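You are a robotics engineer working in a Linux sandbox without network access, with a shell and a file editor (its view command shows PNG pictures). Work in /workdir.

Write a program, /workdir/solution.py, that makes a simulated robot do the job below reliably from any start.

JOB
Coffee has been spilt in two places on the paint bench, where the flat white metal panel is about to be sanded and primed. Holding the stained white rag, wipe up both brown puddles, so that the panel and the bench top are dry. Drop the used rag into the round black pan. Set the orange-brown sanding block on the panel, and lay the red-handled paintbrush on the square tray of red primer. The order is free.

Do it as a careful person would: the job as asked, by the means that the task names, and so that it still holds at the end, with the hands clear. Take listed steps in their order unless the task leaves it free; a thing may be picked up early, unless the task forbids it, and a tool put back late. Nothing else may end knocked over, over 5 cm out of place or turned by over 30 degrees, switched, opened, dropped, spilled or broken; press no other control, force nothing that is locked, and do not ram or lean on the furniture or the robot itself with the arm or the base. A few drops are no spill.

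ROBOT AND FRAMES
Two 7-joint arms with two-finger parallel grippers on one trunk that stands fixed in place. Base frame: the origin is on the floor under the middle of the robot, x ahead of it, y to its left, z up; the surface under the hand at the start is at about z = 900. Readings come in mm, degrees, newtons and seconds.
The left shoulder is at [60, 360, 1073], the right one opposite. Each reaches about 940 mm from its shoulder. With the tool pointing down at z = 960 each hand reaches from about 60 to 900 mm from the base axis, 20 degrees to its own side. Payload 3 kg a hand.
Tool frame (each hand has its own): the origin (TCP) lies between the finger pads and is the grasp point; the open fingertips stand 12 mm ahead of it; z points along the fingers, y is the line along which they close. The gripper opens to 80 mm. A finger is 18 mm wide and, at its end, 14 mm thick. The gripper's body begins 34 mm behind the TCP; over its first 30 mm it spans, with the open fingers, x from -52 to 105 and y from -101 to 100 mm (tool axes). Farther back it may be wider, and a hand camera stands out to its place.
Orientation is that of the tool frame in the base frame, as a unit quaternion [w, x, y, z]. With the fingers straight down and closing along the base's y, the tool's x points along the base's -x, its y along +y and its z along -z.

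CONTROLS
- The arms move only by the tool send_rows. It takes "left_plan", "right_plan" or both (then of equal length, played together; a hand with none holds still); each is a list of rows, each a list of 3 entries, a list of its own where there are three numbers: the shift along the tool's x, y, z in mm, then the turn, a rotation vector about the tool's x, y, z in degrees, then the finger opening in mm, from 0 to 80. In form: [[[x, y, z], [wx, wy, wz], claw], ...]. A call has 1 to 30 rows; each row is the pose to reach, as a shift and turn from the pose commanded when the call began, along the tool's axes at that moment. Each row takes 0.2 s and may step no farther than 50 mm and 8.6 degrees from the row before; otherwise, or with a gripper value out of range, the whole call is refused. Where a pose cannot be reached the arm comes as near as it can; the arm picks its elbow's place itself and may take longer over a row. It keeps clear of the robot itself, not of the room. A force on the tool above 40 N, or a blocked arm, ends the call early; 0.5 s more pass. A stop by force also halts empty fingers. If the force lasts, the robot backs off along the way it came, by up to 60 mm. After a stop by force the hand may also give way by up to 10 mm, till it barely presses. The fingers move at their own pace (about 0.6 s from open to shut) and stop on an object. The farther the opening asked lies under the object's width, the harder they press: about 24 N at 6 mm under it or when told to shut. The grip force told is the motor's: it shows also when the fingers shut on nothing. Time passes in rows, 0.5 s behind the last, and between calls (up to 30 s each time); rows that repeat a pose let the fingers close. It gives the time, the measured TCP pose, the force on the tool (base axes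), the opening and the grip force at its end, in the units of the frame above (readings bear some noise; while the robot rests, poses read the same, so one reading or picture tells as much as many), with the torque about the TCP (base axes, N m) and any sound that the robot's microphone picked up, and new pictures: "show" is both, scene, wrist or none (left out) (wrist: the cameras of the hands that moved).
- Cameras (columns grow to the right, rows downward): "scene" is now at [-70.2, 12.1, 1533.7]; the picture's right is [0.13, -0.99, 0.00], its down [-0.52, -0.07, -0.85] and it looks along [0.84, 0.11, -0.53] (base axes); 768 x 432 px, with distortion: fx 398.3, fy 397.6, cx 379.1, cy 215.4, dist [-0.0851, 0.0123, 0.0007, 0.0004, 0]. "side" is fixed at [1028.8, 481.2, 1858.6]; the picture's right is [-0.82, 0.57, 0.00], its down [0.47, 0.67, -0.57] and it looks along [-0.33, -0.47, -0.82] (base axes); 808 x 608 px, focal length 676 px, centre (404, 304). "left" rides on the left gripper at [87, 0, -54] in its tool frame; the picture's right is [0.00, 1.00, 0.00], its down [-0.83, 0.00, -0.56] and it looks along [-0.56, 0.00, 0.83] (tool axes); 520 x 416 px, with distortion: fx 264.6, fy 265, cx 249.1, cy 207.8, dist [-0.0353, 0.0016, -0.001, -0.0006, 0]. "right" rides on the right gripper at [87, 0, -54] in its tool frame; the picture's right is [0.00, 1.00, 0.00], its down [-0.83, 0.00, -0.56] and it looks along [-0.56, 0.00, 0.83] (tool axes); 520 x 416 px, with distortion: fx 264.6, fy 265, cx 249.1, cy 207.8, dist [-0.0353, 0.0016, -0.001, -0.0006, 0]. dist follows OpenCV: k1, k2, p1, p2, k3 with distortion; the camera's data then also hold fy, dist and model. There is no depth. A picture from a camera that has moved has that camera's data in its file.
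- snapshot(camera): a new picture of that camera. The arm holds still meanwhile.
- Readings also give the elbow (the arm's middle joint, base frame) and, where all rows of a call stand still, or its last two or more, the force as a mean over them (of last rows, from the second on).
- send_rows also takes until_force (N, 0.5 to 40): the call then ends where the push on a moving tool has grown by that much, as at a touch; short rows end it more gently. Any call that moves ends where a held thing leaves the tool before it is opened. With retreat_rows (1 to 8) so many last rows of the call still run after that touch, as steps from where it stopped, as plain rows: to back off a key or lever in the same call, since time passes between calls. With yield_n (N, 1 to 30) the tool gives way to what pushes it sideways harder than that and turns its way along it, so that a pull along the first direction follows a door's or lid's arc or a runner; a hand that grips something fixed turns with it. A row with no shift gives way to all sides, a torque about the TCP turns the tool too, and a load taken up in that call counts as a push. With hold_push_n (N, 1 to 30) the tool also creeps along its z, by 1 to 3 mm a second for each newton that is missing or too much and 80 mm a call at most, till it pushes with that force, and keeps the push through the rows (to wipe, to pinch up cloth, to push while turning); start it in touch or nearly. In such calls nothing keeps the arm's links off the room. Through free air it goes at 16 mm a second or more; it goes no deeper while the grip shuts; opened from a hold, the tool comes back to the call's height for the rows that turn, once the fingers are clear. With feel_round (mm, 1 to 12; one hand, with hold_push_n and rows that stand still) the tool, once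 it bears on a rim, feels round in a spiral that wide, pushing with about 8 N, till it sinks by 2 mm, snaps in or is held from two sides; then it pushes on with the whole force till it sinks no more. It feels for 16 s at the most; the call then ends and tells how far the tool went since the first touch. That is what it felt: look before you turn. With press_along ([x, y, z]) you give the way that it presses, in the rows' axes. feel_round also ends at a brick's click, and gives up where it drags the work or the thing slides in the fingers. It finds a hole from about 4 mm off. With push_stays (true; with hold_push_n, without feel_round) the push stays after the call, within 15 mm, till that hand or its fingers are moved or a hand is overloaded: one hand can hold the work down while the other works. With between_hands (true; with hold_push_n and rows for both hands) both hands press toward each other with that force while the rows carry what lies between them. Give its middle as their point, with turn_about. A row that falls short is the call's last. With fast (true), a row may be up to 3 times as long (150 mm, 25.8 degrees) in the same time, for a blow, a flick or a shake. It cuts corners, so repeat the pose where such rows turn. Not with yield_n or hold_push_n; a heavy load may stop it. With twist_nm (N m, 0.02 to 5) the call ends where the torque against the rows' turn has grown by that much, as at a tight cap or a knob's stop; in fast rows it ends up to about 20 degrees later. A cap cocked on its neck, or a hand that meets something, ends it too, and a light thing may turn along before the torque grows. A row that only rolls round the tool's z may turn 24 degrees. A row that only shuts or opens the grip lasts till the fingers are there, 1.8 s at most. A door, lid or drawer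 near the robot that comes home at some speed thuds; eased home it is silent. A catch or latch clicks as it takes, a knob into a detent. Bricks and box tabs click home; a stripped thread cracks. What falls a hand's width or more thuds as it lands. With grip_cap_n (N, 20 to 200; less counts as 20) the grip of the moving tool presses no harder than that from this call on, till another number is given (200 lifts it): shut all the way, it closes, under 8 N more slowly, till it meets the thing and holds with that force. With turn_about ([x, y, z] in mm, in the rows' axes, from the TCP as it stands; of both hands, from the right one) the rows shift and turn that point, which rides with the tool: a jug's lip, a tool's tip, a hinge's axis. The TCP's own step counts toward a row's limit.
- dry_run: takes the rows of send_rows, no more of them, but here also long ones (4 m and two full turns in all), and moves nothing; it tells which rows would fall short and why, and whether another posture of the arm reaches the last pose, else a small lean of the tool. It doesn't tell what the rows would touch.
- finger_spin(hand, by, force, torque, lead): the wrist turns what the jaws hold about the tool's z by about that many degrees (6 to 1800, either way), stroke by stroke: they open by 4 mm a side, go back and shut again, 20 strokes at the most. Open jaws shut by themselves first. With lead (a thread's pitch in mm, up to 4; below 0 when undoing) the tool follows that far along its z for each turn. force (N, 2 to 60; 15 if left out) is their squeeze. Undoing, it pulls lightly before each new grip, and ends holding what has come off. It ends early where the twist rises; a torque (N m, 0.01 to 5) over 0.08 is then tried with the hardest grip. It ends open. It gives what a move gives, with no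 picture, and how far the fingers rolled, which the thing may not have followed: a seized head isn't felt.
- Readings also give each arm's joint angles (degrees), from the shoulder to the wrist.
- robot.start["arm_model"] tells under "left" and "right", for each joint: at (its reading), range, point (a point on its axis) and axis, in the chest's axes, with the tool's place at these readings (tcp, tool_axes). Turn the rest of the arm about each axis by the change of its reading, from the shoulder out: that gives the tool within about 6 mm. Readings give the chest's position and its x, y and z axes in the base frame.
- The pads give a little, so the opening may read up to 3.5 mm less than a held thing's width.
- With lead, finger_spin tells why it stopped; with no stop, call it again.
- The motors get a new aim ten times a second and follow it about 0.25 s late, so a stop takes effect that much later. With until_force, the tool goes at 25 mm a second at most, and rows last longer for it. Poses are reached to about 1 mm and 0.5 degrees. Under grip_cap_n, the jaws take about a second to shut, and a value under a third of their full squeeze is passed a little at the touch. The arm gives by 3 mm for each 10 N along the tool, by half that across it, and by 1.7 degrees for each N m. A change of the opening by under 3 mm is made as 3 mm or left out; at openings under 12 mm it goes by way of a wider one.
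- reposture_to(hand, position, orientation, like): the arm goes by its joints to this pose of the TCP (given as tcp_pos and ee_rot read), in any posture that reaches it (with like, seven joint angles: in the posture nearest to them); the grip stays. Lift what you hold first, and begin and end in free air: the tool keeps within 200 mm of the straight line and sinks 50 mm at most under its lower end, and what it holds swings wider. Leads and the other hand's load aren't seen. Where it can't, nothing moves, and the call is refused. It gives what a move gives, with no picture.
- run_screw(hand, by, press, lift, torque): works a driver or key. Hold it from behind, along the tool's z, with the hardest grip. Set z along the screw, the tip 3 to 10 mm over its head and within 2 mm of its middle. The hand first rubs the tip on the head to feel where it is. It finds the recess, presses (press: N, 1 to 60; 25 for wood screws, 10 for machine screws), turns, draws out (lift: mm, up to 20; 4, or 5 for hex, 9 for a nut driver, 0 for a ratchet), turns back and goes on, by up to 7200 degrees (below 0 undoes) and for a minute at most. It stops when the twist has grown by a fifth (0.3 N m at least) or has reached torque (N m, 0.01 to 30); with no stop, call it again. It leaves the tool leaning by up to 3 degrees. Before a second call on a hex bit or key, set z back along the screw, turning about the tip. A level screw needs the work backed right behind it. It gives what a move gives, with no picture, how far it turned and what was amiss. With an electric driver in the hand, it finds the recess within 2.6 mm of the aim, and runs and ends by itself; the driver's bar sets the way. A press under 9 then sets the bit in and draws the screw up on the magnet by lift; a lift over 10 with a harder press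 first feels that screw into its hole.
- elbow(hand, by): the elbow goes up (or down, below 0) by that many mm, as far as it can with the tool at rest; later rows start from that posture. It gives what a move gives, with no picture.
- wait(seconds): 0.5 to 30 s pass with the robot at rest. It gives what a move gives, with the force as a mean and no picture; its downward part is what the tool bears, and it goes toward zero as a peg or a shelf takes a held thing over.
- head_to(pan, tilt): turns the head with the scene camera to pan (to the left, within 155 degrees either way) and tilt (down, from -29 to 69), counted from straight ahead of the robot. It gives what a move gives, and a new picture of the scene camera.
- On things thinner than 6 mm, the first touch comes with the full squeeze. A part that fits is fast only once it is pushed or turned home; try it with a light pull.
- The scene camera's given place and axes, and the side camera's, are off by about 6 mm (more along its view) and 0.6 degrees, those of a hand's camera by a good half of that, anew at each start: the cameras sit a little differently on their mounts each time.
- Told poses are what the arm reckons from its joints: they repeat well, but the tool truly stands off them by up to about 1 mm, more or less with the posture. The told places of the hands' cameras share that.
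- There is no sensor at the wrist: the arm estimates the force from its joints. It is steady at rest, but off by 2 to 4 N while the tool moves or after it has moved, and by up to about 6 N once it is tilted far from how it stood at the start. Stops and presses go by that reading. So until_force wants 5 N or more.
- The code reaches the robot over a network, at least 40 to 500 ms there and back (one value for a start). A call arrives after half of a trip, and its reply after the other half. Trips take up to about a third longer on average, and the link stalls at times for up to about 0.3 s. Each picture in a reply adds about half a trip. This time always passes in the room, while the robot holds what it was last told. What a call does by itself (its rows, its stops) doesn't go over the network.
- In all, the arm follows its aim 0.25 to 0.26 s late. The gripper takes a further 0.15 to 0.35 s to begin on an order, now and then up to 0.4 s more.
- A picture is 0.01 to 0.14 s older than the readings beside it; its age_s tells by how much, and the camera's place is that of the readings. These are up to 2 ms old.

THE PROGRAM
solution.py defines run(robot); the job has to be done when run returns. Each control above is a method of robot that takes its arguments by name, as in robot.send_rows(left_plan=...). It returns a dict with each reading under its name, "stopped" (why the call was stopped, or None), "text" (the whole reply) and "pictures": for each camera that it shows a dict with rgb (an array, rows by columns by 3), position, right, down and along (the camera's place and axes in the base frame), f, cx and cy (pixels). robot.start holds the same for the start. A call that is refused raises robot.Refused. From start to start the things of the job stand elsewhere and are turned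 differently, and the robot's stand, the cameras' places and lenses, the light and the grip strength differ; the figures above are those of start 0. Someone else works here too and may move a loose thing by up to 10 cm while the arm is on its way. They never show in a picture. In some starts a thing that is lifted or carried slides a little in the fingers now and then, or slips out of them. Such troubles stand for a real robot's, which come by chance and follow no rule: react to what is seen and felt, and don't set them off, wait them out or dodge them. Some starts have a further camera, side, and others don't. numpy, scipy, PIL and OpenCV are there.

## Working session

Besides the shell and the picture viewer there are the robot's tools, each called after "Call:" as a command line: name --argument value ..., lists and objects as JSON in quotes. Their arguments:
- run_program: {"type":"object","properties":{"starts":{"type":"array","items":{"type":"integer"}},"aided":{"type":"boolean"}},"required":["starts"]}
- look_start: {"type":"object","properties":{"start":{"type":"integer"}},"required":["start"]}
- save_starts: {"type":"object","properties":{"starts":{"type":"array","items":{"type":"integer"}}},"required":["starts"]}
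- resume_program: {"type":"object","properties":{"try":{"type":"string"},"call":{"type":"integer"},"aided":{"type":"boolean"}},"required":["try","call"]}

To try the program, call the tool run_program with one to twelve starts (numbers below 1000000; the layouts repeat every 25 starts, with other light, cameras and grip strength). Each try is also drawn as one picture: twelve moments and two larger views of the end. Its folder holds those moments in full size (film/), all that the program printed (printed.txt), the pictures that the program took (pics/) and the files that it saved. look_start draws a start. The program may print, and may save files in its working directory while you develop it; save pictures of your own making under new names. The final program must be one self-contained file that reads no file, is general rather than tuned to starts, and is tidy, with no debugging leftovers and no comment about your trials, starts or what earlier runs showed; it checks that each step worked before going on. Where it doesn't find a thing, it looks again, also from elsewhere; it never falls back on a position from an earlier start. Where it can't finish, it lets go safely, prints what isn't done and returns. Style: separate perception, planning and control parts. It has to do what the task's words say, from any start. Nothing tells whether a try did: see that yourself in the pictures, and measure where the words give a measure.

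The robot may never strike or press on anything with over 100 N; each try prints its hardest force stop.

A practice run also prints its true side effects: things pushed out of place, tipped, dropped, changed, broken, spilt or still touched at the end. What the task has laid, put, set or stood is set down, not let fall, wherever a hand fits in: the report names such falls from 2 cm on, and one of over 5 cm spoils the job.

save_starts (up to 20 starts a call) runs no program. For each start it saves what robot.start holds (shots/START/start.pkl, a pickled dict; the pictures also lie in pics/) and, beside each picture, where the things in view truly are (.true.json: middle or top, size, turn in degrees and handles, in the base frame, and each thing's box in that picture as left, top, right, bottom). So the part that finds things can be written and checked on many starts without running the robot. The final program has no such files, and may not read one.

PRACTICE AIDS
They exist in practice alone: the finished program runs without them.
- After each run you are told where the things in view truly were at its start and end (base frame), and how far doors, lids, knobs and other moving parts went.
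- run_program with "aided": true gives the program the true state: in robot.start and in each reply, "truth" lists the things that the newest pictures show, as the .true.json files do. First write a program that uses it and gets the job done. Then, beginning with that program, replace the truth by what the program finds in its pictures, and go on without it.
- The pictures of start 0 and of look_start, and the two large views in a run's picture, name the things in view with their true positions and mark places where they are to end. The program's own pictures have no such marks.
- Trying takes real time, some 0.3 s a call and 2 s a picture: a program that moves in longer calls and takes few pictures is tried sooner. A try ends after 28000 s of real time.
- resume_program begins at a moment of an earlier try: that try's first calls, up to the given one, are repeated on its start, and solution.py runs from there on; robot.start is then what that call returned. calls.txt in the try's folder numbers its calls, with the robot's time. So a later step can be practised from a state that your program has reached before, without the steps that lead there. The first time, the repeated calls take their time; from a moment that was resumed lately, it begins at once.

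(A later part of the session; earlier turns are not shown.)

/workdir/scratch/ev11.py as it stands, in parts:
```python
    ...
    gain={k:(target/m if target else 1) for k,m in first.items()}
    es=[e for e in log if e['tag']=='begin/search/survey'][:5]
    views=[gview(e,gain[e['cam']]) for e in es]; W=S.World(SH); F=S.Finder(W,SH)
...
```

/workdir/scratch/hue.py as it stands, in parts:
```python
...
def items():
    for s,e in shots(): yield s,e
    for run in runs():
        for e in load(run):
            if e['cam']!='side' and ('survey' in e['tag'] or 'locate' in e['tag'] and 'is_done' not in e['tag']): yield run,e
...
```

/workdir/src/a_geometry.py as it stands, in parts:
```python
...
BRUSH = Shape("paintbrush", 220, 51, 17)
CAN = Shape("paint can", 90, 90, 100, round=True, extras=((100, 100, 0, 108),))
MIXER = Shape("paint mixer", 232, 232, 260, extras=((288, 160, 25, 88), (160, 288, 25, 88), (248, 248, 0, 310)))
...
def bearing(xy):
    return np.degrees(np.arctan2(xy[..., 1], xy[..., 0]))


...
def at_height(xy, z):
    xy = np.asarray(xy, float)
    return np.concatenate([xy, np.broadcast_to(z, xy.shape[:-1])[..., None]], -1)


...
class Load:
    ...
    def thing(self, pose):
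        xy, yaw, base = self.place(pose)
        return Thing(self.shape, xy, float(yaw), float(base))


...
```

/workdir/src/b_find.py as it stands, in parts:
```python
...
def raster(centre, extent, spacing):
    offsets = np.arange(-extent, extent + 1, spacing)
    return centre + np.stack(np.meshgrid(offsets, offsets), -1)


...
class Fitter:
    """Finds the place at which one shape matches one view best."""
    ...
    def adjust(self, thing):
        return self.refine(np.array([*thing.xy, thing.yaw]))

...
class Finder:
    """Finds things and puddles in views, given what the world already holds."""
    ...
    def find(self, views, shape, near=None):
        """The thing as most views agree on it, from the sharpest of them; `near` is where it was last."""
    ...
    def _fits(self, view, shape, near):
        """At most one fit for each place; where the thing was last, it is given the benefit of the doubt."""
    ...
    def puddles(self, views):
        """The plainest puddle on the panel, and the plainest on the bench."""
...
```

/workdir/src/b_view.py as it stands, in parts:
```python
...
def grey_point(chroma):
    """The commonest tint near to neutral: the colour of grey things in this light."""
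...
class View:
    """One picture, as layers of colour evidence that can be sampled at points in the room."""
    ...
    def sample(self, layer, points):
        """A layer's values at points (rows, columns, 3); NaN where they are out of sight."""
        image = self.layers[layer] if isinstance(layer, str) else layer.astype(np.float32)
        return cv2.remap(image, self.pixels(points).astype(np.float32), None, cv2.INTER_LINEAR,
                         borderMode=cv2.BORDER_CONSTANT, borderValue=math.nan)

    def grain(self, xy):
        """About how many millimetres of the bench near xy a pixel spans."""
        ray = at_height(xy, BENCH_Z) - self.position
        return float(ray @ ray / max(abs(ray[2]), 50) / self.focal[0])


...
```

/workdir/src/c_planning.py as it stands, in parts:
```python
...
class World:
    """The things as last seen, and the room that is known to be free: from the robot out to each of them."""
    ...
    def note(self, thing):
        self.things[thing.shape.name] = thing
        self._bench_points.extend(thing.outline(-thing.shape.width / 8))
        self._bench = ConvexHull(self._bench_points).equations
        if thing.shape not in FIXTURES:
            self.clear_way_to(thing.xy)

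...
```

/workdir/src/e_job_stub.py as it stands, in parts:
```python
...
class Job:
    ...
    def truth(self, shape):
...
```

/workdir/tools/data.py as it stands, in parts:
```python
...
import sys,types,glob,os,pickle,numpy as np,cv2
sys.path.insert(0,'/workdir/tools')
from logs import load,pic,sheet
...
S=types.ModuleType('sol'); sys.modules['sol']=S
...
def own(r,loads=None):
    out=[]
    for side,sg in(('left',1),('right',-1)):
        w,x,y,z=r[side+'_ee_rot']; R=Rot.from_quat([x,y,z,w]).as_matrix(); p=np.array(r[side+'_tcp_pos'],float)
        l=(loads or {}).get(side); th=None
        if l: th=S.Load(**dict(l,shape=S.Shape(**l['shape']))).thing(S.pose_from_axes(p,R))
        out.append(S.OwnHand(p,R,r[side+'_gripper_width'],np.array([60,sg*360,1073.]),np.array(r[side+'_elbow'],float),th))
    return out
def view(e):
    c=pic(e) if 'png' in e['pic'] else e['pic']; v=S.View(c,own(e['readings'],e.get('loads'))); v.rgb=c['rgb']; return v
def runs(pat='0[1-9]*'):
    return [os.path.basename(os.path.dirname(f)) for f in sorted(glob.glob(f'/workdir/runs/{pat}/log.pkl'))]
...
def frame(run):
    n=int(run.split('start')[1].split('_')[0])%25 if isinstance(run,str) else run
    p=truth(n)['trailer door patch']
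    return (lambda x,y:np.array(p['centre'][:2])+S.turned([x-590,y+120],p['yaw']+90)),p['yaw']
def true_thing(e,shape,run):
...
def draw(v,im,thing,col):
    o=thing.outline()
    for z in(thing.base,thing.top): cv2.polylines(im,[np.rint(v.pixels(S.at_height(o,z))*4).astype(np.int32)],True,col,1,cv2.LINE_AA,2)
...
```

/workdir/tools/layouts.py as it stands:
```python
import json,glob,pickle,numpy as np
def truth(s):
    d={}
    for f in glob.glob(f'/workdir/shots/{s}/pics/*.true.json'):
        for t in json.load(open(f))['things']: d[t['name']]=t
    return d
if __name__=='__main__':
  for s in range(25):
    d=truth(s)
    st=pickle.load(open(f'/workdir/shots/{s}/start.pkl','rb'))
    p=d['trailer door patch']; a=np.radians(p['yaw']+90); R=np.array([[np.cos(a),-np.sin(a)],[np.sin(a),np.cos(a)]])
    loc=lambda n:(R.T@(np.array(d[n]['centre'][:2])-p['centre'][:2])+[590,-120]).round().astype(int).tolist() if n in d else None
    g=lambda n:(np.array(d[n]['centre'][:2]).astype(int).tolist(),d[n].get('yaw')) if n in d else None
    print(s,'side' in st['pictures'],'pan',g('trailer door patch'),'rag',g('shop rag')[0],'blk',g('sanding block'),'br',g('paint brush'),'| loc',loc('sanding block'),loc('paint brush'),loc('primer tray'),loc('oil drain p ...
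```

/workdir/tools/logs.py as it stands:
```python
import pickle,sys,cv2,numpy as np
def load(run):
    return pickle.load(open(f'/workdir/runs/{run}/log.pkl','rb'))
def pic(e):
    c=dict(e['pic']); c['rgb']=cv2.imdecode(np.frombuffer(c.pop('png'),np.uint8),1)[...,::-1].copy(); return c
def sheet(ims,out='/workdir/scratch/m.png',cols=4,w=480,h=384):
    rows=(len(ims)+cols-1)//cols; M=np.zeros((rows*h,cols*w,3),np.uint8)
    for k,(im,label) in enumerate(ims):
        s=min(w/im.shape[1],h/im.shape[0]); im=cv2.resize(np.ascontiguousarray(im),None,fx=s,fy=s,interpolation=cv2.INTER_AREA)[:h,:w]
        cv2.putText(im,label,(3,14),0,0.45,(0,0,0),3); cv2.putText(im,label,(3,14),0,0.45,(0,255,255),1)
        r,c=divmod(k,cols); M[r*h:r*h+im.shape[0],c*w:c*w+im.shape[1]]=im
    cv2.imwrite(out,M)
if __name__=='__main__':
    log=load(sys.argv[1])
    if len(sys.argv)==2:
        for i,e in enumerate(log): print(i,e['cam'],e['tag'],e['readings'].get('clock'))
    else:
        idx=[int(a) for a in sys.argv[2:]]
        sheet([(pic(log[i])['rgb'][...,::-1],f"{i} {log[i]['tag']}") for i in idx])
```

```bash
cd /workdir && cat src/c_planning.py
```

```text
# ======================================================================================
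# Planning
# ======================================================================================

BLOCKED = 1e4
APPROACH = 100.0
TIP_GAP = 2.5


class World:
    """The things as last seen, and the room that is known to be free: from the robot out to each of them."""
    CELL, CELLS, ELBOW_ROOM = 8.0, 400, 145.0

    def __init__(self, own_places):
        self.things = {}
        self.puddles = []
        self._own_room = np.vstack([xy + ring(self.ELBOW_ROOM, 16) for xy in own_places])
        self._room = np.zeros((self.CELLS, self.CELLS), np.uint8)
        self._bench_points = []
        self.clear_way_to(own_places[0])

    def __getitem__(self, shape):
        return self.things[shape.name]

    def __contains__(self, shape):
        return shape.name in self.things

    def note(self, thing):
        self.things[thing.shape.name] = thing
        self._bench_points.extend(thing.outline(-thing.shape.width / 8))
        self._bench = ConvexHull(self._bench_points).equations
        if thing.shape not in FIXTURES:
            self.clear_way_to(thing.xy)

    def note_puddles(self, puddles):
        self.puddles = list(puddles)
        for puddle in puddles:
            for xy in puddle.centre[:2] + ring(puddle.radius / 2, 4):
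                self.clear_way_to(xy)

    def forget(self, shape):
        self.things.pop(shape.name, None)

    def _cells(self, xy):
        return np.clip(np.rint(xy / self.CELL + self.CELLS / 2), 0, self.CELLS - 1).astype(np.int32)

    def clear_way_to(self, xy):
        corners = self._cells(np.vstack([self._own_room, xy + ring(self.ELBOW_ROOM, 16)]))
        cv2.fillConvexPoly(self._room, cv2.convexHull(corners), 1)
        inside, outside = (ndimage.distance_transform_edt(self._room == value) for value in (1, 0))
        self._room_margin = self.CELL * (inside - outside)

    def room_margin(self, xy):
        cells = self._cells(xy)
        return self._room_margin[cells[..., 1], cells[..., 0]]

    def bench_margin(self, xy):
        """How far points lie inside the part of the bench that the things span."""
        return -(xy @ self._bench[:, :2].T + self._bench[:, 2]).max(-1)

    def bad_to_drop_at(self, xy):
        """Whether a rag that slipped at xy would fall into the pan or on a puddle."""
        places = [(puddle.centre[:2], puddle.radius) for puddle in self.puddles]
        places += [(self[PAN].xy, PAN.radius)] if PAN in self else []
        return sum(np.linalg.norm(xy - centre, axis=-1) < radius + 55 for centre, radius in places)

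    def middle(self):
        return np.mean([thing.xy for thing in self.things.values()], axis=0)

    def floor(self, xy, reach=0.0):
        """The height of the bench, or of a low thing on it that comes within `reach` of xy."""
        height = np.full(np.shape(xy)[:-1], BENCH_Z)
        for thing in [self[shape] for shape in LOW_THINGS if shape in self]:
            height = np.where(thing.margin(xy) > -reach, thing.top, height)
        return height[()]

    def underside(self, thing, along):
        """The height of a thing's underside along its axis; one of its ends may lie on a low thing."""
        axis = np.linspace(-0.5, 0.5, 23) * thing.shape.length
        floor = np.maximum(self.floor(thing.to_world(np.outer(axis, [1, 0]))), thing.base)
        borne = floor > thing.base
        borne[[0, -1]] = True
        return np.interp(along, axis[borne], floor[borne])

    def distance(self, points, skip=()):
        nearest = np.full(points.shape[:-1], np.inf)
        for thing in self.things.values():
            if thing.shape.name not in skip:
                nearest = np.minimum(nearest, thing.distance(points))
        return nearest


class Arm:
    """Reach and joint limits of one arm, reckoned for the posture with the elbow up."""
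    FOREARM_KINK = math.radians(12.1)

    def __init__(self, side, start):
        model = start["arm_model"][side]
        points, tcp = np.array(model["point"], float), np.array(model["tcp"], float)
        last_axis = np.array(model["axis"][6], float)
        self.side = side
        self.sign = 1.0 if side == "left" else -1.0
        self.shoulder = np.array(start["chest position"]) + points[0] @ np.array(start["chest axes"])
        self.upper, self.fore = apart(points[3], points[1]), apart(points[5], points[3])
        self.tool_length = abs((tcp - points[5]) @ last_axis)
        self.wrist_offset = float(np.linalg.norm(np.cross(tcp - points[5], last_axis)))
        self.roll_range = model["range"][6]

    def azimuth(self, xy):
        return bearing(xy - self.shoulder[:2])

    def span(self, xy):
        return apart(xy, self.shoulder[:2])

    def unwound(self, poses, roll=None):
        """The same poses with the yaw that the last joint can take, or the one nearest to `roll`."""
        poses = np.array(poses, float)
        middle = self.azimuth(poses[..., :2]) + self.sign * (np.mean(self.roll_range) if roll is None else roll)
        poses[..., 3] = middle + wrapped(poses[..., 3] - middle)
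        return poses

    def posture(self, poses, axes):
        """Elbow, wrist, the wrist's bend and the last joint's angle."""
        fingers = axes[:, :, 2]
        hub = poses[:, :3] - self.tool_length * fingers
        forearm = at_height(unit(hub[:, :2] - self.shoulder[:2]), 0.0)
        for _ in range(4):
            back = -unit(forearm - (forearm * fingers).sum(1, keepdims=True) * fingers)
            wrist = hub + self.wrist_offset * back
            line = wrist - self.shoulder
            stretch = np.linalg.norm(line, axis=1)
            level = at_height(unit(line[:, :2]), 0.0)
            rise = np.arcsin(line[:, 2] / stretch)
            sweep = (stretch ** 2 + self.upper ** 2 - self.fore ** 2) / (2 * stretch * self.upper)
            pitch = rise + np.arccos(np.clip(sweep, -1, 1))
            elbow = self.shoulder + self.upper * (np.cos(pitch)[:, None] * level + np.outer(np.sin(pitch), [0, 0, 1]))
            pitch = np.arcsin(unit(wrist - elbow)[:, 2]) - self.FOREARM_KINK
            forearm = np.cos(pitch)[:, None] * level + np.outer(np.sin(pitch), [0, 0, 1])
        bend = np.degrees(np.arccos(np.clip((forearm * fingers).sum(1), -1, 1)))
        bend *= np.sign((np.cross(forearm, fingers) * np.cross(level, [0, 0, -1.0])).sum(1))
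        twist = np.degrees(np.arctan2((back * axes[:, :, 1]).sum(1), (back * axes[:, :, 0]).sum(1)))
        plain = poses[:, 3] - self.azimuth(poses[:, :2])
        return elbow, wrist, bend, self.sign * (plain + wrapped(twist - plain))

    def strain(self, wrist, bend, roll):
        stretch = np.linalg.norm(wrist - self.shoulder, axis=1)
        slack = self.upper + self.fore - stretch
        play = np.minimum(roll - self.roll_range[0], self.roll_range[1] - roll)
        return (shortfall(slack, 7, 35) + shortfall(stretch, 235, 290)
                + shortfall(bend, 12, 32) + shortfall(play, 8, 25))

    def rest_pose(self):
        ahead = self.shoulder + [300, self.sign * 30, 230]
        return np.array([*ahead, 0.0, 0.0, 0.0])


def shortfall(value, least, enough):
    """Cost: 0 from `enough` on, 1 at `least`, and prohibitive below it."""
    lack = np.clip((enough - value) / (enough - least), 0, None)
    return np.where(lack > 1, BLOCKED * lack, lack ** 2)


def travel(poses, start):
    change = np.abs(poses - start)
    return change[..., :3].sum(-1) / 4000 + change[..., 3] / 900 + change[..., 4:].sum(-1) / 600


def cheapest(cost, what):
    best = int(np.argmin(cost))
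    if not cost[best] < BLOCKED:
        raise Trouble(f"no way to {what}")
    return best


class Planner:
    """Chooses poses and paths for one arm."""
    BODY = np.vstack([box_points(box, 26) for box in HAND_BOXES])
    FLANGE = np.array([[0, 0, -135, 48], [0, 0, -175, 50], [0, 0, -215, 58], [0, 0, -255, 55],
                       [48, 48, -122, 22], [48, -48, -122, 22]], float)

    def __init__(self, arm, world):
        self.arm, self.world = arm, world

    def cost(self, poses, opening, load=None, touch=(), enough=25.0):
        """Strain and nearness to things; fingers and load may touch the bench and `touch`, if given."""
        poses = np.atleast_2d(poses)
        axes = tool_axes(poses)
        elbow, wrist, bend, roll = self.arm.posture(poses, axes)
        cost = self.arm.strain(wrist, bend, roll)
        fit = np.flatnonzero(cost < BLOCKED)
        for part in np.array_split(fit, len(fit) // 1500 + 1):
            cost[part] += self._nearness(poses[part], axes[part], elbow[part], wrist[part],
                                         opening, load, touch, enough)
        return cost

    def _nearness(self, poses, axes, elbow, wrist, opening, load, touch, enough):
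        def gap(points, skip=()):
            distance = self.world.distance(points, skip)
            return distance if skip else np.minimum(distance, points[..., 2] - BENCH_Z)

        names = [shape.name for shape in touch]
        body, flange, fingers = (placed(points, poses, axes)
                                 for points in (self.BODY, self.FLANGE[:, :3], finger_points(opening)))
        forearm = wrist[:, None] + np.linspace(0, 1, 8)[:, None] * (elbow - wrist)[:, None]
        links = np.minimum((gap(flange) - self.FLANGE[:, 3]).min(1), gap(forearm).min(1) - 75)
        room = np.minimum(self.world.room_margin(body[..., :2]).min(1),
                          (self.world.room_margin(flange[..., :2]) - self.FLANGE[:, 3]).min(1))
        cost = (shortfall(np.minimum(gap(body).min(1), links), 4, enough) + shortfall(room, 0, 20)
                + shortfall(gap(fingers, names).min(1), 3, 12))
        return cost if load is None else cost + self._load_cost(poses, load, names)

    def _load_cost(self, poses, load, touched):
        """Nearness of the load to things, and how badly it would land if it slipped."""
        xy, yaw, base = load.place(poses)
        cost = shortfall(self.world.bench_margin(xy), -12, 0)
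        if load.hangs and touched:
            return cost
        outline = load.shape.outline()
        rim = outline if load.hangs else np.vstack([outline, rim_of(outline, 20)[0]])
        rim = xy[:, None] + turned(rim, yaw[:, None])
        gap = self.world.distance(at_height(rim, base[:, None]), touched).min(1)
        if touched:
            return cost + shortfall(gap, 3, 14)
        cost += shortfall(np.minimum(gap, base - BENCH_Z), -45 if load.hangs else 3, 14)
        if load.hangs:
            return cost + 0.5 * self.world.bad_to_drop_at(xy)
        uneven = self.world.distance(at_height(rim, BENCH_Z + 5)).min(1) < 0
        return cost + 0.6 * uneven + np.maximum(base - BENCH_Z - 35, 0) / 40

    def route(self, start, goal, opening, load=None):
        """Waypoints from start to goal: straight if that is clear, else over or round what is in the way."""
        def detour(pose, height, inward):
            via = shifted(pose, [*(-inward * heading(self.arm.azimuth(pose[:2]))), 0])
            via[2] = max(via[2], height)
            return via

        top = max(start[2], goal[2])
        rigid = load is not None and not load.hangs
        routes = [[goal]]
        for rise, first, last in itertools.product((0, 35, 80, 150), (0, 70, 170), (0, 70, 170)):
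            leave, arrive = detour(start, top + rise, first), detour(goal, top + rise, last)
            routes.append([leave, arrive, goal])
            if not rigid:
                routes.append([leave, np.r_[(leave[:4] + arrive[:4]) / 2, 0, 0], arrive, goal])
        if rigid:
            aside = turned(unit(goal[:2] - start[:2]), 90)
            for share, turn, offset in itertools.product((0.3, 0.6), (0, 0.5, 1), (0, -45, 45, -100, 100)):
                via = shifted(start + np.repeat([share, turn], 3) * (goal - start), [*(offset * aside), 0])
                routes.append([via, goal])
        ends = self.cost([start, goal], opening, load, enough=35)
        allowance = 1.05 * ends.max() if ends.max() >= BLOCKED else 0.0
        costs = []
        for waypoints in routes:
            legs = list(zip([start] + waypoints, waypoints))
            samples = np.vstack([np.linspace(a, b, 3 + int(60 * travel(b, a) + apart(a[:3], b[:3]) / 25))
                                 for a, b in legs])
            along = self.cost(samples, opening, load, enough=35)
            worst = along.max() if along.max() > allowance else along[along < BLOCKED].max(initial=1.0)
            costs.append(worst + np.minimum(along, 3).mean() + sum(travel(b, a) for a, b in legs))
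            if len(costs) == 1 and not rigid and worst <= min(ends.max(), 1.0) + 0.05:
                break
        return routes[cheapest(np.array(costs), "get there")]

    def attitudes(self, xy, leans, step=15, sideways=(0,)):
        """Yaws and leans (outward, sideways) for a hand near xy."""
        azimuth = self.arm.azimuth(xy)
        roll, outward, side = combinations(np.arange(*self.arm.roll_range, step), leans, sideways)
        return azimuth + self.arm.sign * roll, turned(np.column_stack([outward, side]), azimuth)

    def viewpoint(self, start, target, radius, opening, load=None, avoid=()):
        """A pose from which the hand's camera sees the disc round `target`, unlike those to avoid."""
        yaw, lean = self.attitudes(target[:2], (-30, -15, 0, 15, 30, 40), step=20)
        aims = [(0, -0.15), (0, -0.35)]
        if load is not None:
            aims += [(0, -0.5), (-0.55, -0.4), (0.55, -0.4), (-0.62, -0.1), (0.62, -0.1)]
        ranges = np.array([2.3, 2.9, 3.7, 4.8]) * max(radius, 100)
        which, aim, distance = combinations(range(len(yaw)), range(len(aims)), ranges)
        which, aim = which.astype(int), aim.astype(int)
        poses = make_poses(np.zeros((len(which), 3)), yaw[which], lean[which])
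        axes = tool_axes(poses)
        sight = np.einsum("nij,nj->ni", axes, unit(at_height(aims, 1.0) @ CAMERA_AXES)[aim])
        camera = target - distance[:, None] * sight
        poses[:, :3] = camera - axes @ CAMERA_AT
        slant = np.degrees(np.arccos(-sight[:, 2]))
        keep = slant < 56
        poses, axes, camera, slant, distance = (a[keep] for a in (poses, axes, camera, slant, distance))
        hidden = self._hidden(poses, axes, camera, target, radius, opening, load)
        cost = 4 * hidden + (slant / 55) ** 2 + distance / 500 + 1.5 * travel(poses, start)
        for earlier in avoid:
            cost += 2 * np.clip(1 - np.linalg.norm(camera - earlier, axis=1) / 160, 0, None)
        shortlist = np.argsort(cost)[:2500]
        cost = cost[shortlist] + self.cost(poses[shortlist], opening, load, enough=50)
        return poses[shortlist[cheapest(cost, "look there")]]

    def _hidden(self, poses, axes, camera, target, radius, opening, load):
        """The share of the disc that is out of the picture or behind the fingers, the load or a tall thing."""
        disc = target + at_height(np.vstack([ring(radius, 10), ring(radius / 2, 5)]), 0.0)
        rays = disc - camera[:, None]
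        seen = np.einsum("nki,nij->nkj", rays, axes) @ CAMERA_AXES.T
        u, v = seen[..., 0] / seen[..., 2], seen[..., 1] / seen[..., 2]
        hidden = (seen[..., 2] <= 0) | (np.abs(u) > 0.88) | (np.abs(v) > 0.72)
        hidden |= (v > 0.24) & (np.abs(u) > opening / 200 - 0.06)
        points = camera[:, None, None] + np.linspace(0.15, 0.9, 7)[:, None] * rays[:, :, None]
        for thing in self.world.things.values():
            if thing.shape.height > 40 and apart(thing.xy, target[:2]) > 30:
                hidden |= (thing.distance(points) < 0).any(-1)
        if load is not None:
            xy, yaw, base = (part[:, None, None] for part in load.place(poses))
            local = turned(points[..., :2] - xy, -yaw)
            hidden |= (solid_distance(load.shape, local, points[..., 2] - base) < 22).any(-1)
        return hidden.mean(1)

    def reach(self, start, points, opening, load=None, touch=(), tip=False, leans=(-20, -10, 0, 10, 20, 30, 40)):
        """The attitude that best serves all the points, as one pose per point.

        With `tip`, the points are for the lowest corner of the fingers.
        """
        points = np.atleast_2d(points)
        yaw, lean = self.attitudes(points[0, :2], leans)
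        poses = np.stack([make_poses(np.tile(point, (len(yaw), 1)), yaw, lean) for point in points], 1)
        if tip:
            poses[..., 2] += tip_drop(poses, opening)
        cost = self.cost(poses.reshape(-1, 6), opening, load, touch).reshape(len(yaw), -1).max(1)
        cost += np.linalg.norm(lean, axis=1) / 60 + travel(poses[:, 0], start)
        return poses[cheapest(cost, "reach there")]

    def _approach_cost(self, poses, opening, touch):
        cost = self.cost(poses, opening, touch=touch, enough=16)
        for distance in (0.3 * APPROACH, 0.65 * APPROACH, APPROACH):
            fit = np.flatnonzero(cost < BLOCKED)
            if len(fit):
                cost[fit] = np.maximum(cost[fit], self.cost(backed_off(poses[fit], distance), opening,
                                                            touch=touch, enough=16))
        return cost

    def pinch(self, start, rag, opening):
        """A pose that sets both fingertips down on the rag, and the load that it then is."""
        spots = rag.to_world(np.column_stack(combinations(np.arange(-72, 73, 12), np.arange(-72, 73, 12))))
        spots = spots[rag.margin(spots) > 12]
        spot, yaw, tilt = combinations(range(len(spots)), np.arange(0, 360, 10), (-20, -10, 0, 10, 18, 25, 30, 34, 38))
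        xy = spots[spot.astype(int)]
        poses = self.arm.unwound(make_poses(at_height(xy, rag.base), yaw, -tilt[:, None] * heading(yaw)))
        poses[:, 2] += tip_drop(poses, opening)
        tips = xy[:, None] + np.array([-0.5, 0.5])[:, None] * opening * heading(yaw + 90)[:, None]
        demerit = (np.linalg.norm(xy - rag.xy, axis=1) / 45) ** 2 + np.abs(tilt) / 50 + travel(poses, start)
        demerit += 3 * shortfall(rag.margin(tips).min(1), -10, 25)
        cost = np.full(len(poses), np.inf)
        for batch in np.array_split(np.argsort(demerit), len(poses) // 500):
            if demerit[batch[0]] < min(cost.min(), BLOCKED):
                cost[batch] = demerit[batch] + self._approach_cost(poses[batch], opening, (RAG, *LOW_THINGS))
        best = cheapest(cost, "pinch the rag")
        hang = np.linalg.norm(rag.outline() - xy[best], axis=1).max() - 15 if rag.shape is RAG else 170.0
        return poses[best], Load(Shape(RAG.name, 120, 120, hang, round=True), hang, hangs=True)

    def hoist(self, start, load):
        """A pose above the start in which a hanging load is clear of the bench."""
        rise, inward, lean = combinations((25, 50, 75), (0, 30, 60, 100), (0, 8, 16))
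        outward = heading(self.arm.azimuth(start[:2]))
        position = at_height(start[:2] - np.outer(inward, outward), BENCH_Z + load.height + rise)
        poses = make_poses(position, np.full(len(rise), start[3]), start[4:] + np.outer(lean, outward))
        cost = self.cost(poses, 0, load) + inward / 100 + lean / 30 + rise / 200
        return poses[cheapest(cost, "lift the rag")]

    def grasp(self, start, thing, support, grips, opening):
        """The grip on a thing with which it can also be set on its support: (pose, load, cost)."""
        (height, along, tilt, flip), demerit = grips
        base = self.world.underside(thing, along)
        picks = self.arm.unwound(holding_poses(thing.xy, thing.yaw, base, height, along, tilt, flip))
        fingers = placed(np.vstack([finger_points(opening), finger_points(opening - 28)]), picks, tool_axes(picks))
        floor = np.maximum(self.world.floor(fingers[..., :2], reach=4), base[:, None])
        picks[:, 2] += np.maximum(floor + TIP_GAP - fingers[..., 2], 0).max(1)
        height = picks[:, 2] - base
        held_share = 1 - (height - tip_drop(picks, opening)) / thing.shape.height
        cost = self._approach_cost(picks, opening, (thing.shape, *LOW_THINGS)) + demerit + travel(picks, start)
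        cost += 2 * shortfall(held_share, 0.45, 0.7)
        choices = []
        for index in np.argsort(cost)[:24]:
            if cost[index] >= min([BLOCKED] + [choice[2] for choice in choices]):
                break
            load = Load(thing.shape, height[index], along[index], tilt[index], flip[index])
            _, place_cost = self._placings(picks[index], load, support, opening)
            choices.append((picks[index], load, cost[index] + place_cost.min()))
        return choices[cheapest(np.array([choice[2] for choice in choices] + [BLOCKED]),
                                f"take the {thing.shape.name}")]

    def within_easy_reach(self, start, thing, support, grips, opening):
        """Whether to take the thing as it lies: it is easy, or at least possible where sliding it is not."""
        try:
            if self.grasp(start, thing, support, grips, opening)[2] < 2.6:
                return True
        except Trouble:
            return False
        try:
            self.slide(start, thing, support, grips, opening)
        except Trouble:
            return True
        return False

    def _placings(self, start, load, support, opening):
        turn, shift = combinations(np.arange(0, 360, 15), (0, 15, 28))
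        xy = support.xy - shift[:, None] * heading(self.arm.azimuth(support.xy))
        poses = self.arm.unwound(holding_poses(xy, support.yaw + turn, support.top,
                                               load.height, load.along, load.tilt, load.flip))
        touch = (support.shape, load.shape)
        cost = np.maximum.reduce([self.cost(poses, opening, load, touch, enough=16),
                                  self.cost(raised(poses, 35), opening, load, touch, enough=16),
                                  self.cost(backed_off(poses, APPROACH), opening, None, touch, enough=16)])
        askew = np.abs(wrapped(turn, 180))
        return poses, cost + askew / 300 + shift / 35 + travel(poses, start)

    def placing(self, start, load, support, opening):
        """The pose that sets the load on the middle of its support."""
        poses, cost = self._placings(start, load, support, opening)
        return poses[cheapest(cost, f"set the {load.shape.name} on the {support.shape.name}")]

    def returning(self, start, load, origin, opening):
        """The pose that puts the load back where it was taken."""
        if load.hangs:
            return self.reach(start, at_height(origin.xy, origin.base + 25), opening, load, (RAG,))[0]
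        return self.arm.unwound(holding_poses(origin.xy, origin.yaw, origin.base,
                                              load.height, load.along, load.tilt, load.flip))[0]

    def slide(self, start, thing, support, grips, opening):
        """Shut fingertips on a thing's top, drawing it to where it can be taken: (touch pose, shift)."""
        direction, length = combinations(np.arange(0, 360, 18), (55, 90, 130, 170, 210))
        shifts = length[:, None] * heading(direction)
        options = []
        rim = np.vstack([thing.outline(), rim_of(thing.outline(), 25)[0]])
        others = [other for other in self.world.things.values() if other.shape is not thing.shape]
        for shift in shifts:
            moved = replace(thing, xy=thing.xy + shift)
            swept = at_height(rim + np.linspace(0, shift, 6)[:, None], thing.base + 8)
            gaps = np.array([other.distance(swept) for other in others])
            crowding = np.maximum(12 - gaps, 0).sum(-1)
            if np.diff(crowding).max() > 0 or gaps[:, -1].min() < 8 or self.world.bench_margin(moved.xy) < 25:
                continue
            self.world.things[thing.shape.name] = moved
            try:
                ease = self.grasp(start, moved, support, grips, opening)[2]
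                options.append((ease + np.linalg.norm(shift) / 200 + float(shortfall(gaps[:, -1].min(), 0, 40)), shift))
            except Trouble:
                continue
            finally:
                self.world.things[thing.shape.name] = thing
        yaw, lean = self.attitudes(thing.xy, (0, 12, 22, 32, 40, 47), sideways=(-15, 0, 15))
        which, along = combinations(range(len(yaw)), (0, -22, 22))
        yaw, lean = yaw[which.astype(int)], lean[which.astype(int)]
        top = self.world.underside(thing, along) + thing.shape.height
        poses = make_poses(at_height(thing.xy + np.outer(along, heading(thing.yaw)), top), yaw, lean)
        poses[:, 2] += tip_drop(poses, 0)
        across = np.abs((lean * heading(yaw + 90)).sum(1))
        demerit = np.linalg.norm(lean, axis=1) / 80 + across / 25 + np.abs(along) / 25 + travel(poses, start)
        touch = (thing.shape, *LOW_THINGS)
        touching = self._approach_cost(poses, 0, touch)
        for _, shift in sorted(options, key=lambda option: option[0]):
            drawing = [self.cost(shifted(poses, [*(share * shift), 0]), 0, touch=touch) for share in (0.5, 1)]
            cost = np.maximum.reduce([touching] + drawing) + demerit
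            if cost.min() < BLOCKED:
                return poses[np.argmin(cost)], shift
        raise Trouble(f"no way to draw the {thing.shape.name} nearer")


def block_grips():
    height, along, tilt, flip = combinations((17, 21), np.arange(-30, 31, 10), np.arange(-30, 31, 7.5), (0, 180))
    return (height, along, tilt, flip), np.abs(along) / 70 + np.abs(tilt) / 60 + (height - 17) / 20


def brush_grips():
    """Across the metal ferrule, near the brush's point of balance, or else across the handle."""
    height, along, tilt, flip = combinations((14,), (20, -62), np.arange(-30, 31, 7.5), (0, 180))
    return (height, along, tilt, flip), np.abs(tilt) / 60 + np.where(along < 0, 1.0, 0.0)


def wiping_loops(centre, radius, within=None):
    """Loops of points that widen round a puddle and close in again, kept on the thing it lies on."""
    radii = np.array([0.35, 0.7, 1.0, 1.0, 0.65, 0.3]) * radius
    loops = [centre + ring(r, 12) for r in radii]
    if within is not None:
        half = np.array([within.shape.length, within.shape.width]) / 2 - 22
        loops = [within.to_world(np.clip(within.to_local(loop), -half, half)) for loop in loops]
    return loops
```

```bash
cd /workdir && cat > scratch/dbg.py <<'E'
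import sys; sys.path.insert(0,'/workdir/tools')
from data import *
np.set_printoptions(precision=2,suppress=True,linewidth=200)
ims=[];SH=[[60,360],[60,-360]]
for run,t in (('011_start35',158),('012_start50',158),('013_start82',0)):
    log=load(run); es=[e for e in log if e['tag']=='begin/search/survey'][:5]; views=[]
    for e in es:
        m=[pic(x)['rgb'].mean() for x in log if x['cam']==e['cam']][0]
        c=pic(e); c['rgb']=np.clip(c['rgb']*(t/m if t else 1),0,255).astype(np.uint8); v=S.View(c,own(e['readings'],e.get('loads'))); v.rgb=c['rgb']; views.append(v)
    W=S.World(SH); F=S.Finder(W,SH)
    for sh in (S.PANEL,S.TRAY,S.PAN,S.RAG,S.BLOCK,S.BRUSH,S.MIXER,S.CAN):
        th=F.find(views,sh)
        if th: W.note(th)
    print(run,F.puddles(views),W.things.get('paint can'),true_thing(es[0],S.CAN,run).xy)
    for k in (0,2,3,4):
        v=views[k]; im=v.rgb[...,::-1].copy()
        for th in W.things.values(): draw(v,im,th,(0,255,0))
        ims.append((im,run))
        if t==0: print([(f.thing.xy,round(f.score,2)) for f in F._fits(v,S.CAN,None)], S.Fitter(v,S.CAN,900.).adjust(true_thing(es[0],S.CAN,run)).score)
sheet(ims)
E
python3 scratch/dbg.py
```

```text
011_start35 [Puddle(centre=array([ 588.5 , -124.84,  912.  ]), radius=np.float64(38.79826054137753))] Thing(shape=Shape(name='paint can', length=90, width=90, height=100, round=True, extras=((100, 100, 0, 108),)), xy=array([600.75, 598.75]), yaw=-141.9332377606762, base=900.0) [590. 600.]
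012_start50 [Puddle(centre=array([ 593.06, -118.48,  912.  ]), radius=np.float64(40.16564388186467))] Thing(shape=Shape(name='paint can', length=90, width=90, height=100, round=True, extras=((100, 100, 0, 108),)), xy=array([601.75, 611.75]), yaw=-141.305470999904, base=900.0) [590. 600.]
013_start82 [Puddle(centre=array([388.22, 378.33, 912.  ]), radius=np.float64(40.55251414144192)), Puddle(centre=array([584.36, 477.69, 900.  ]), radius=np.float64(42.66895262721399))] Thing(shape=Shape(name='paint can', length=90, width=90, height=100, round=True, extras=((100, 100, 0, 108),)), xy=array([ 578.75, -962.25]), yaw=125.3568330650503, base=900.0) [ 390. 1100.]
[(array([1488.25, -290.75]), 0.06), (array([538. , 229.5]), 0.04), (array([664.75, 843.5 ]), 0.04)] 0.0
[(array([1486.25, -273.25]), 0.09), (array([ 833.  , 1089.75]), 0.05), (array([628.25, 792.25]), 0.03)] 0.0
[(array([ 877.25, 1118.25]), 0.06), (array([616.25, 797.5 ]), 0.03), (array([530.25, 219.5 ]), 0.02)] 0.0
[(array([ 640.  , -905.25]), 0.04), (array([ 263. , -175.5]), 0.01)] 0.0
```

View /workdir/scratch/m.png

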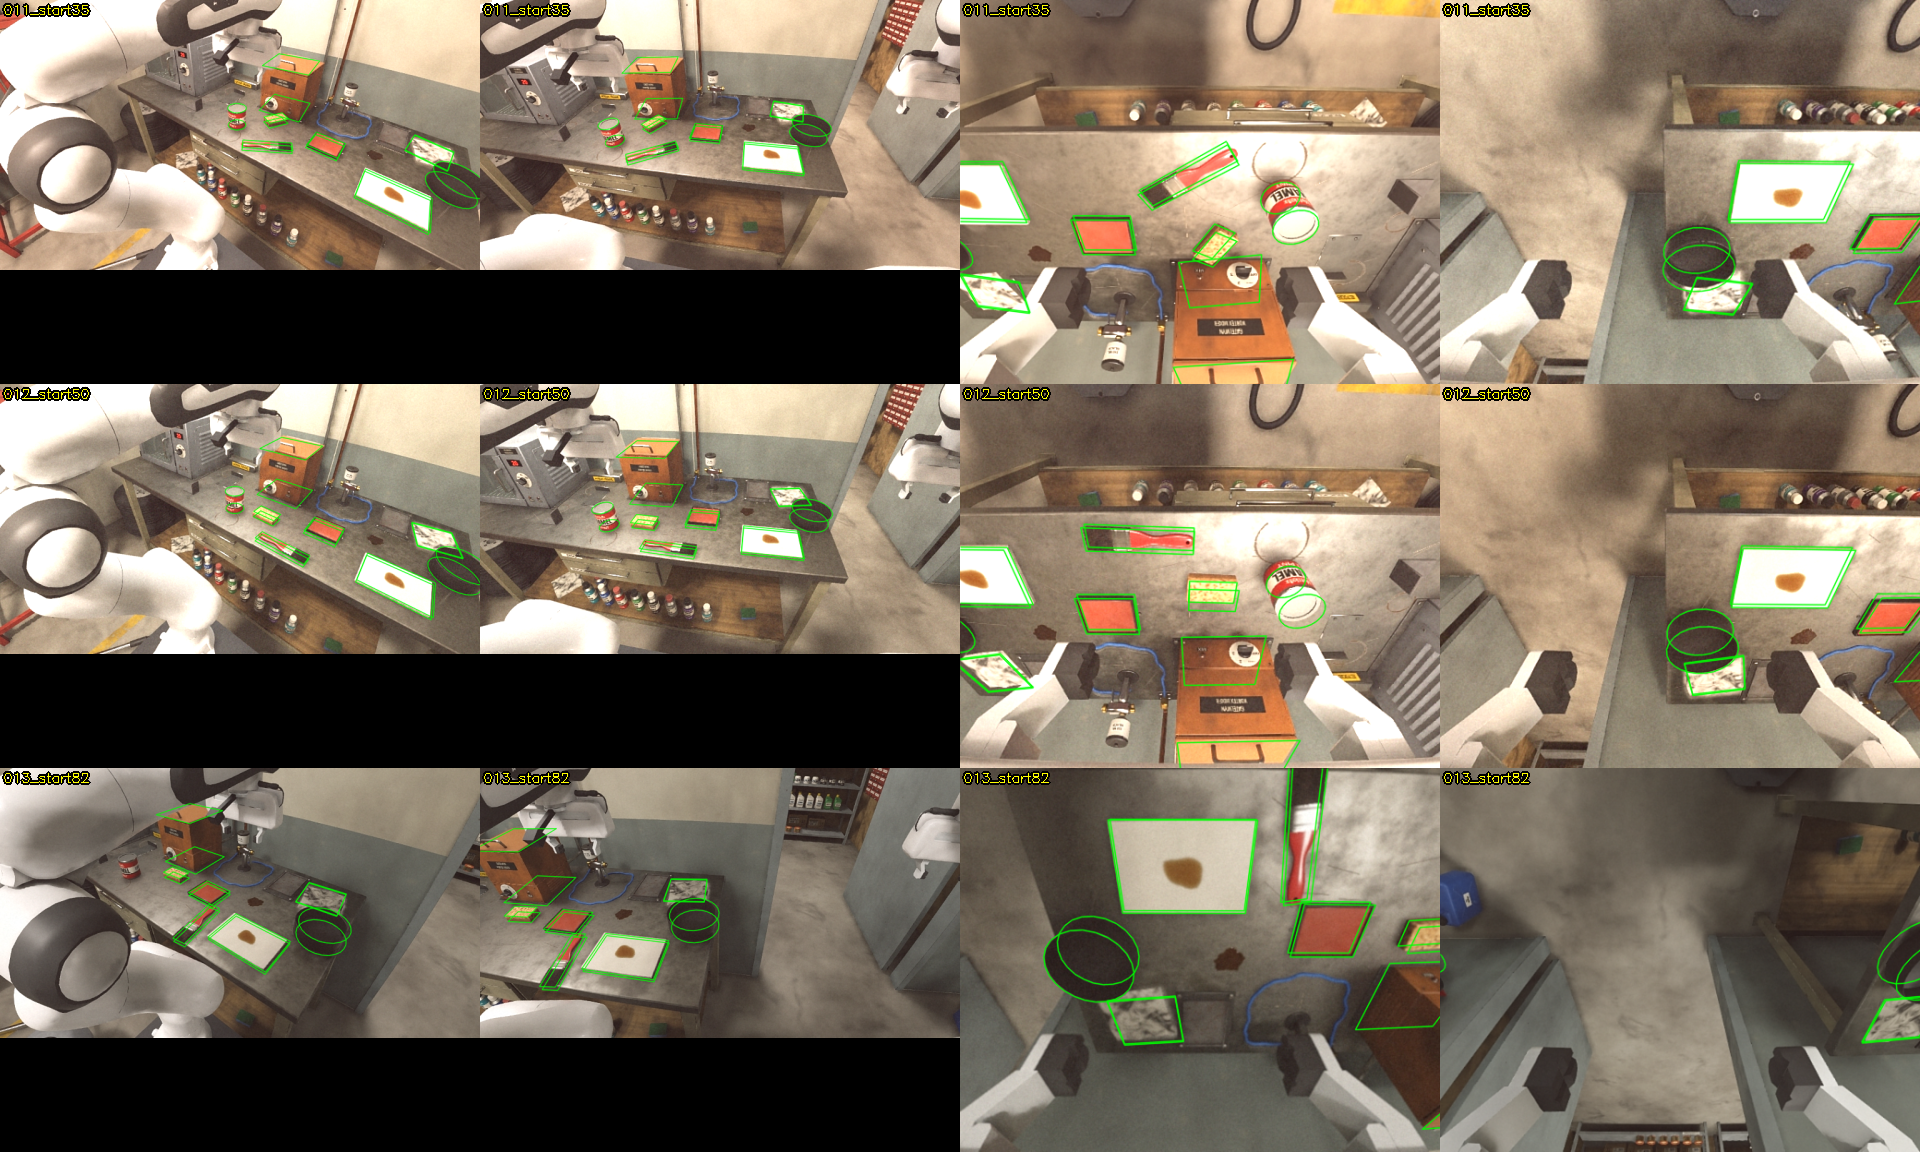

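```bash
cd /workdir && cat > scratch/dbg.py <<'E'
import sys,json; sys.path.insert(0,'/workdir/tools')
from data import *
np.set_printoptions(precision=2,suppress=True,linewidth=200)
def hs(rgb):
    sm=cv2.GaussianBlur(rgb.astype(np.float32),(0,0),.7); logs=np.log(sm-S.View.SHADOW_TINT+10); ch=logs[...,:2]-logs[...,1:]
    ch-=S.grey_point(ch[::4,::4].reshape(-1,2)).astype(np.float32); return ch
rows={'bench':[],'panel':[]}
def add(v,e,run,name):
    loc,_=frame(run); ch=hs(v.rgb)
    for k,xy,z in(('bench',loc(790,-20),900),('panel',loc(590,-120),912)):
        P=S.at_height(S.raster(xy,45,3.),z); L=v.sample('light',P)
        if np.isnan(L).any(): continue
        c=np.stack([v.sample(ch[...,0],P),v.sample(ch[...,1],P)],-1).reshape(-1,2); st=np.linalg.norm(c,axis=1); top=np.argsort(-st)[:150]
        m=c[top].mean(0); rows[k].append((S.bearing(m),np.linalg.norm(m),v.grain(xy),L.ravel()[top].mean(),name,e['cam']))
for s in range(1000,1080):
    st=pickle.load(open(f'shots/{s}/start.pkl','rb'))
    for cam in('scene','left','right'):
        e=dict(cam=cam,pic=st['pictures'][cam],readings=st,truths=truth(s)); add(view(e),e,s%25,s)
for run in runs('01[1-6]*'):
    for e in load(run):
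        if e['tag']=='begin/search/survey': add(view(e),e,run,run)
for k,a in rows.items():
    A=np.array([r[:4] for r in a]); print(k,len(A)); print(np.percentile(A,[0,1,5,25,50,95,100],axis=0))
    for r in sorted(a)[:8]: print(np.array(r[:4]),r[4:])
E
python3 scratch/dbg.py
```

```text
bench 303
[[22.48  0.15  2.02 -1.08]
 [23.96  0.17  2.15 -1.06]
 [27.34  0.17  2.39 -0.99]
 [31.34  0.23  2.98 -0.92]
 [33.73  0.3   4.54 -0.87]
 [48.69  0.68  5.62 -0.56]
 [52.1   0.8   5.97 -0.15]]
[22.48  0.15  5.89 -0.88] (1001, 'scene')
[23.17  0.23  2.97 -0.78] (1001, 'left')
[23.49  0.34  4.32 -0.8 ] ('011_start41', 'scene')
[23.95  0.35  4.36 -0.79] ('011_start41', 'scene')
[24.17  0.18  3.98 -0.85] (1040, 'left')
[25.03  0.23  3.54 -0.89] (1022, 'left')
[25.26  0.2   3.29 -0.93] (1068, 'left')
[25.89  0.17  5.46 -0.87] ('015_start64', 'left')
panel 342
[[46.73  0.39  1.44 -0.7 ]
 [47.26  0.42  1.62 -0.67]
 [48.83  0.45  1.81 -0.63]
 [52.79  0.54  2.18 -0.53]
 [55.27  0.59  3.26 -0.43]
 [58.79  0.66  4.15 -0.31]
 [61.62  0.72  4.48 -0.11]]
[46.73  0.39  3.21 -0.51] ('015_start56', 'left')
[47.13  0.46  3.51 -0.63] ('015_start52', 'scene')
[47.21  0.46  3.51 -0.63] ('016_start52', 'scene')
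[47.21  0.42  2.52 -0.62] (1011, 'left')
[47.32  0.46  3.63 -0.65] ('015_start52', 'left')
[47.48  0.46  3.63 -0.65] ('016_start52', 'left')
[47.5   0.48  3.64 -0.64] ('014_start54', 'right')
[47.94  0.46  3.63 -0.66] ('015_start52', 'scene')
```

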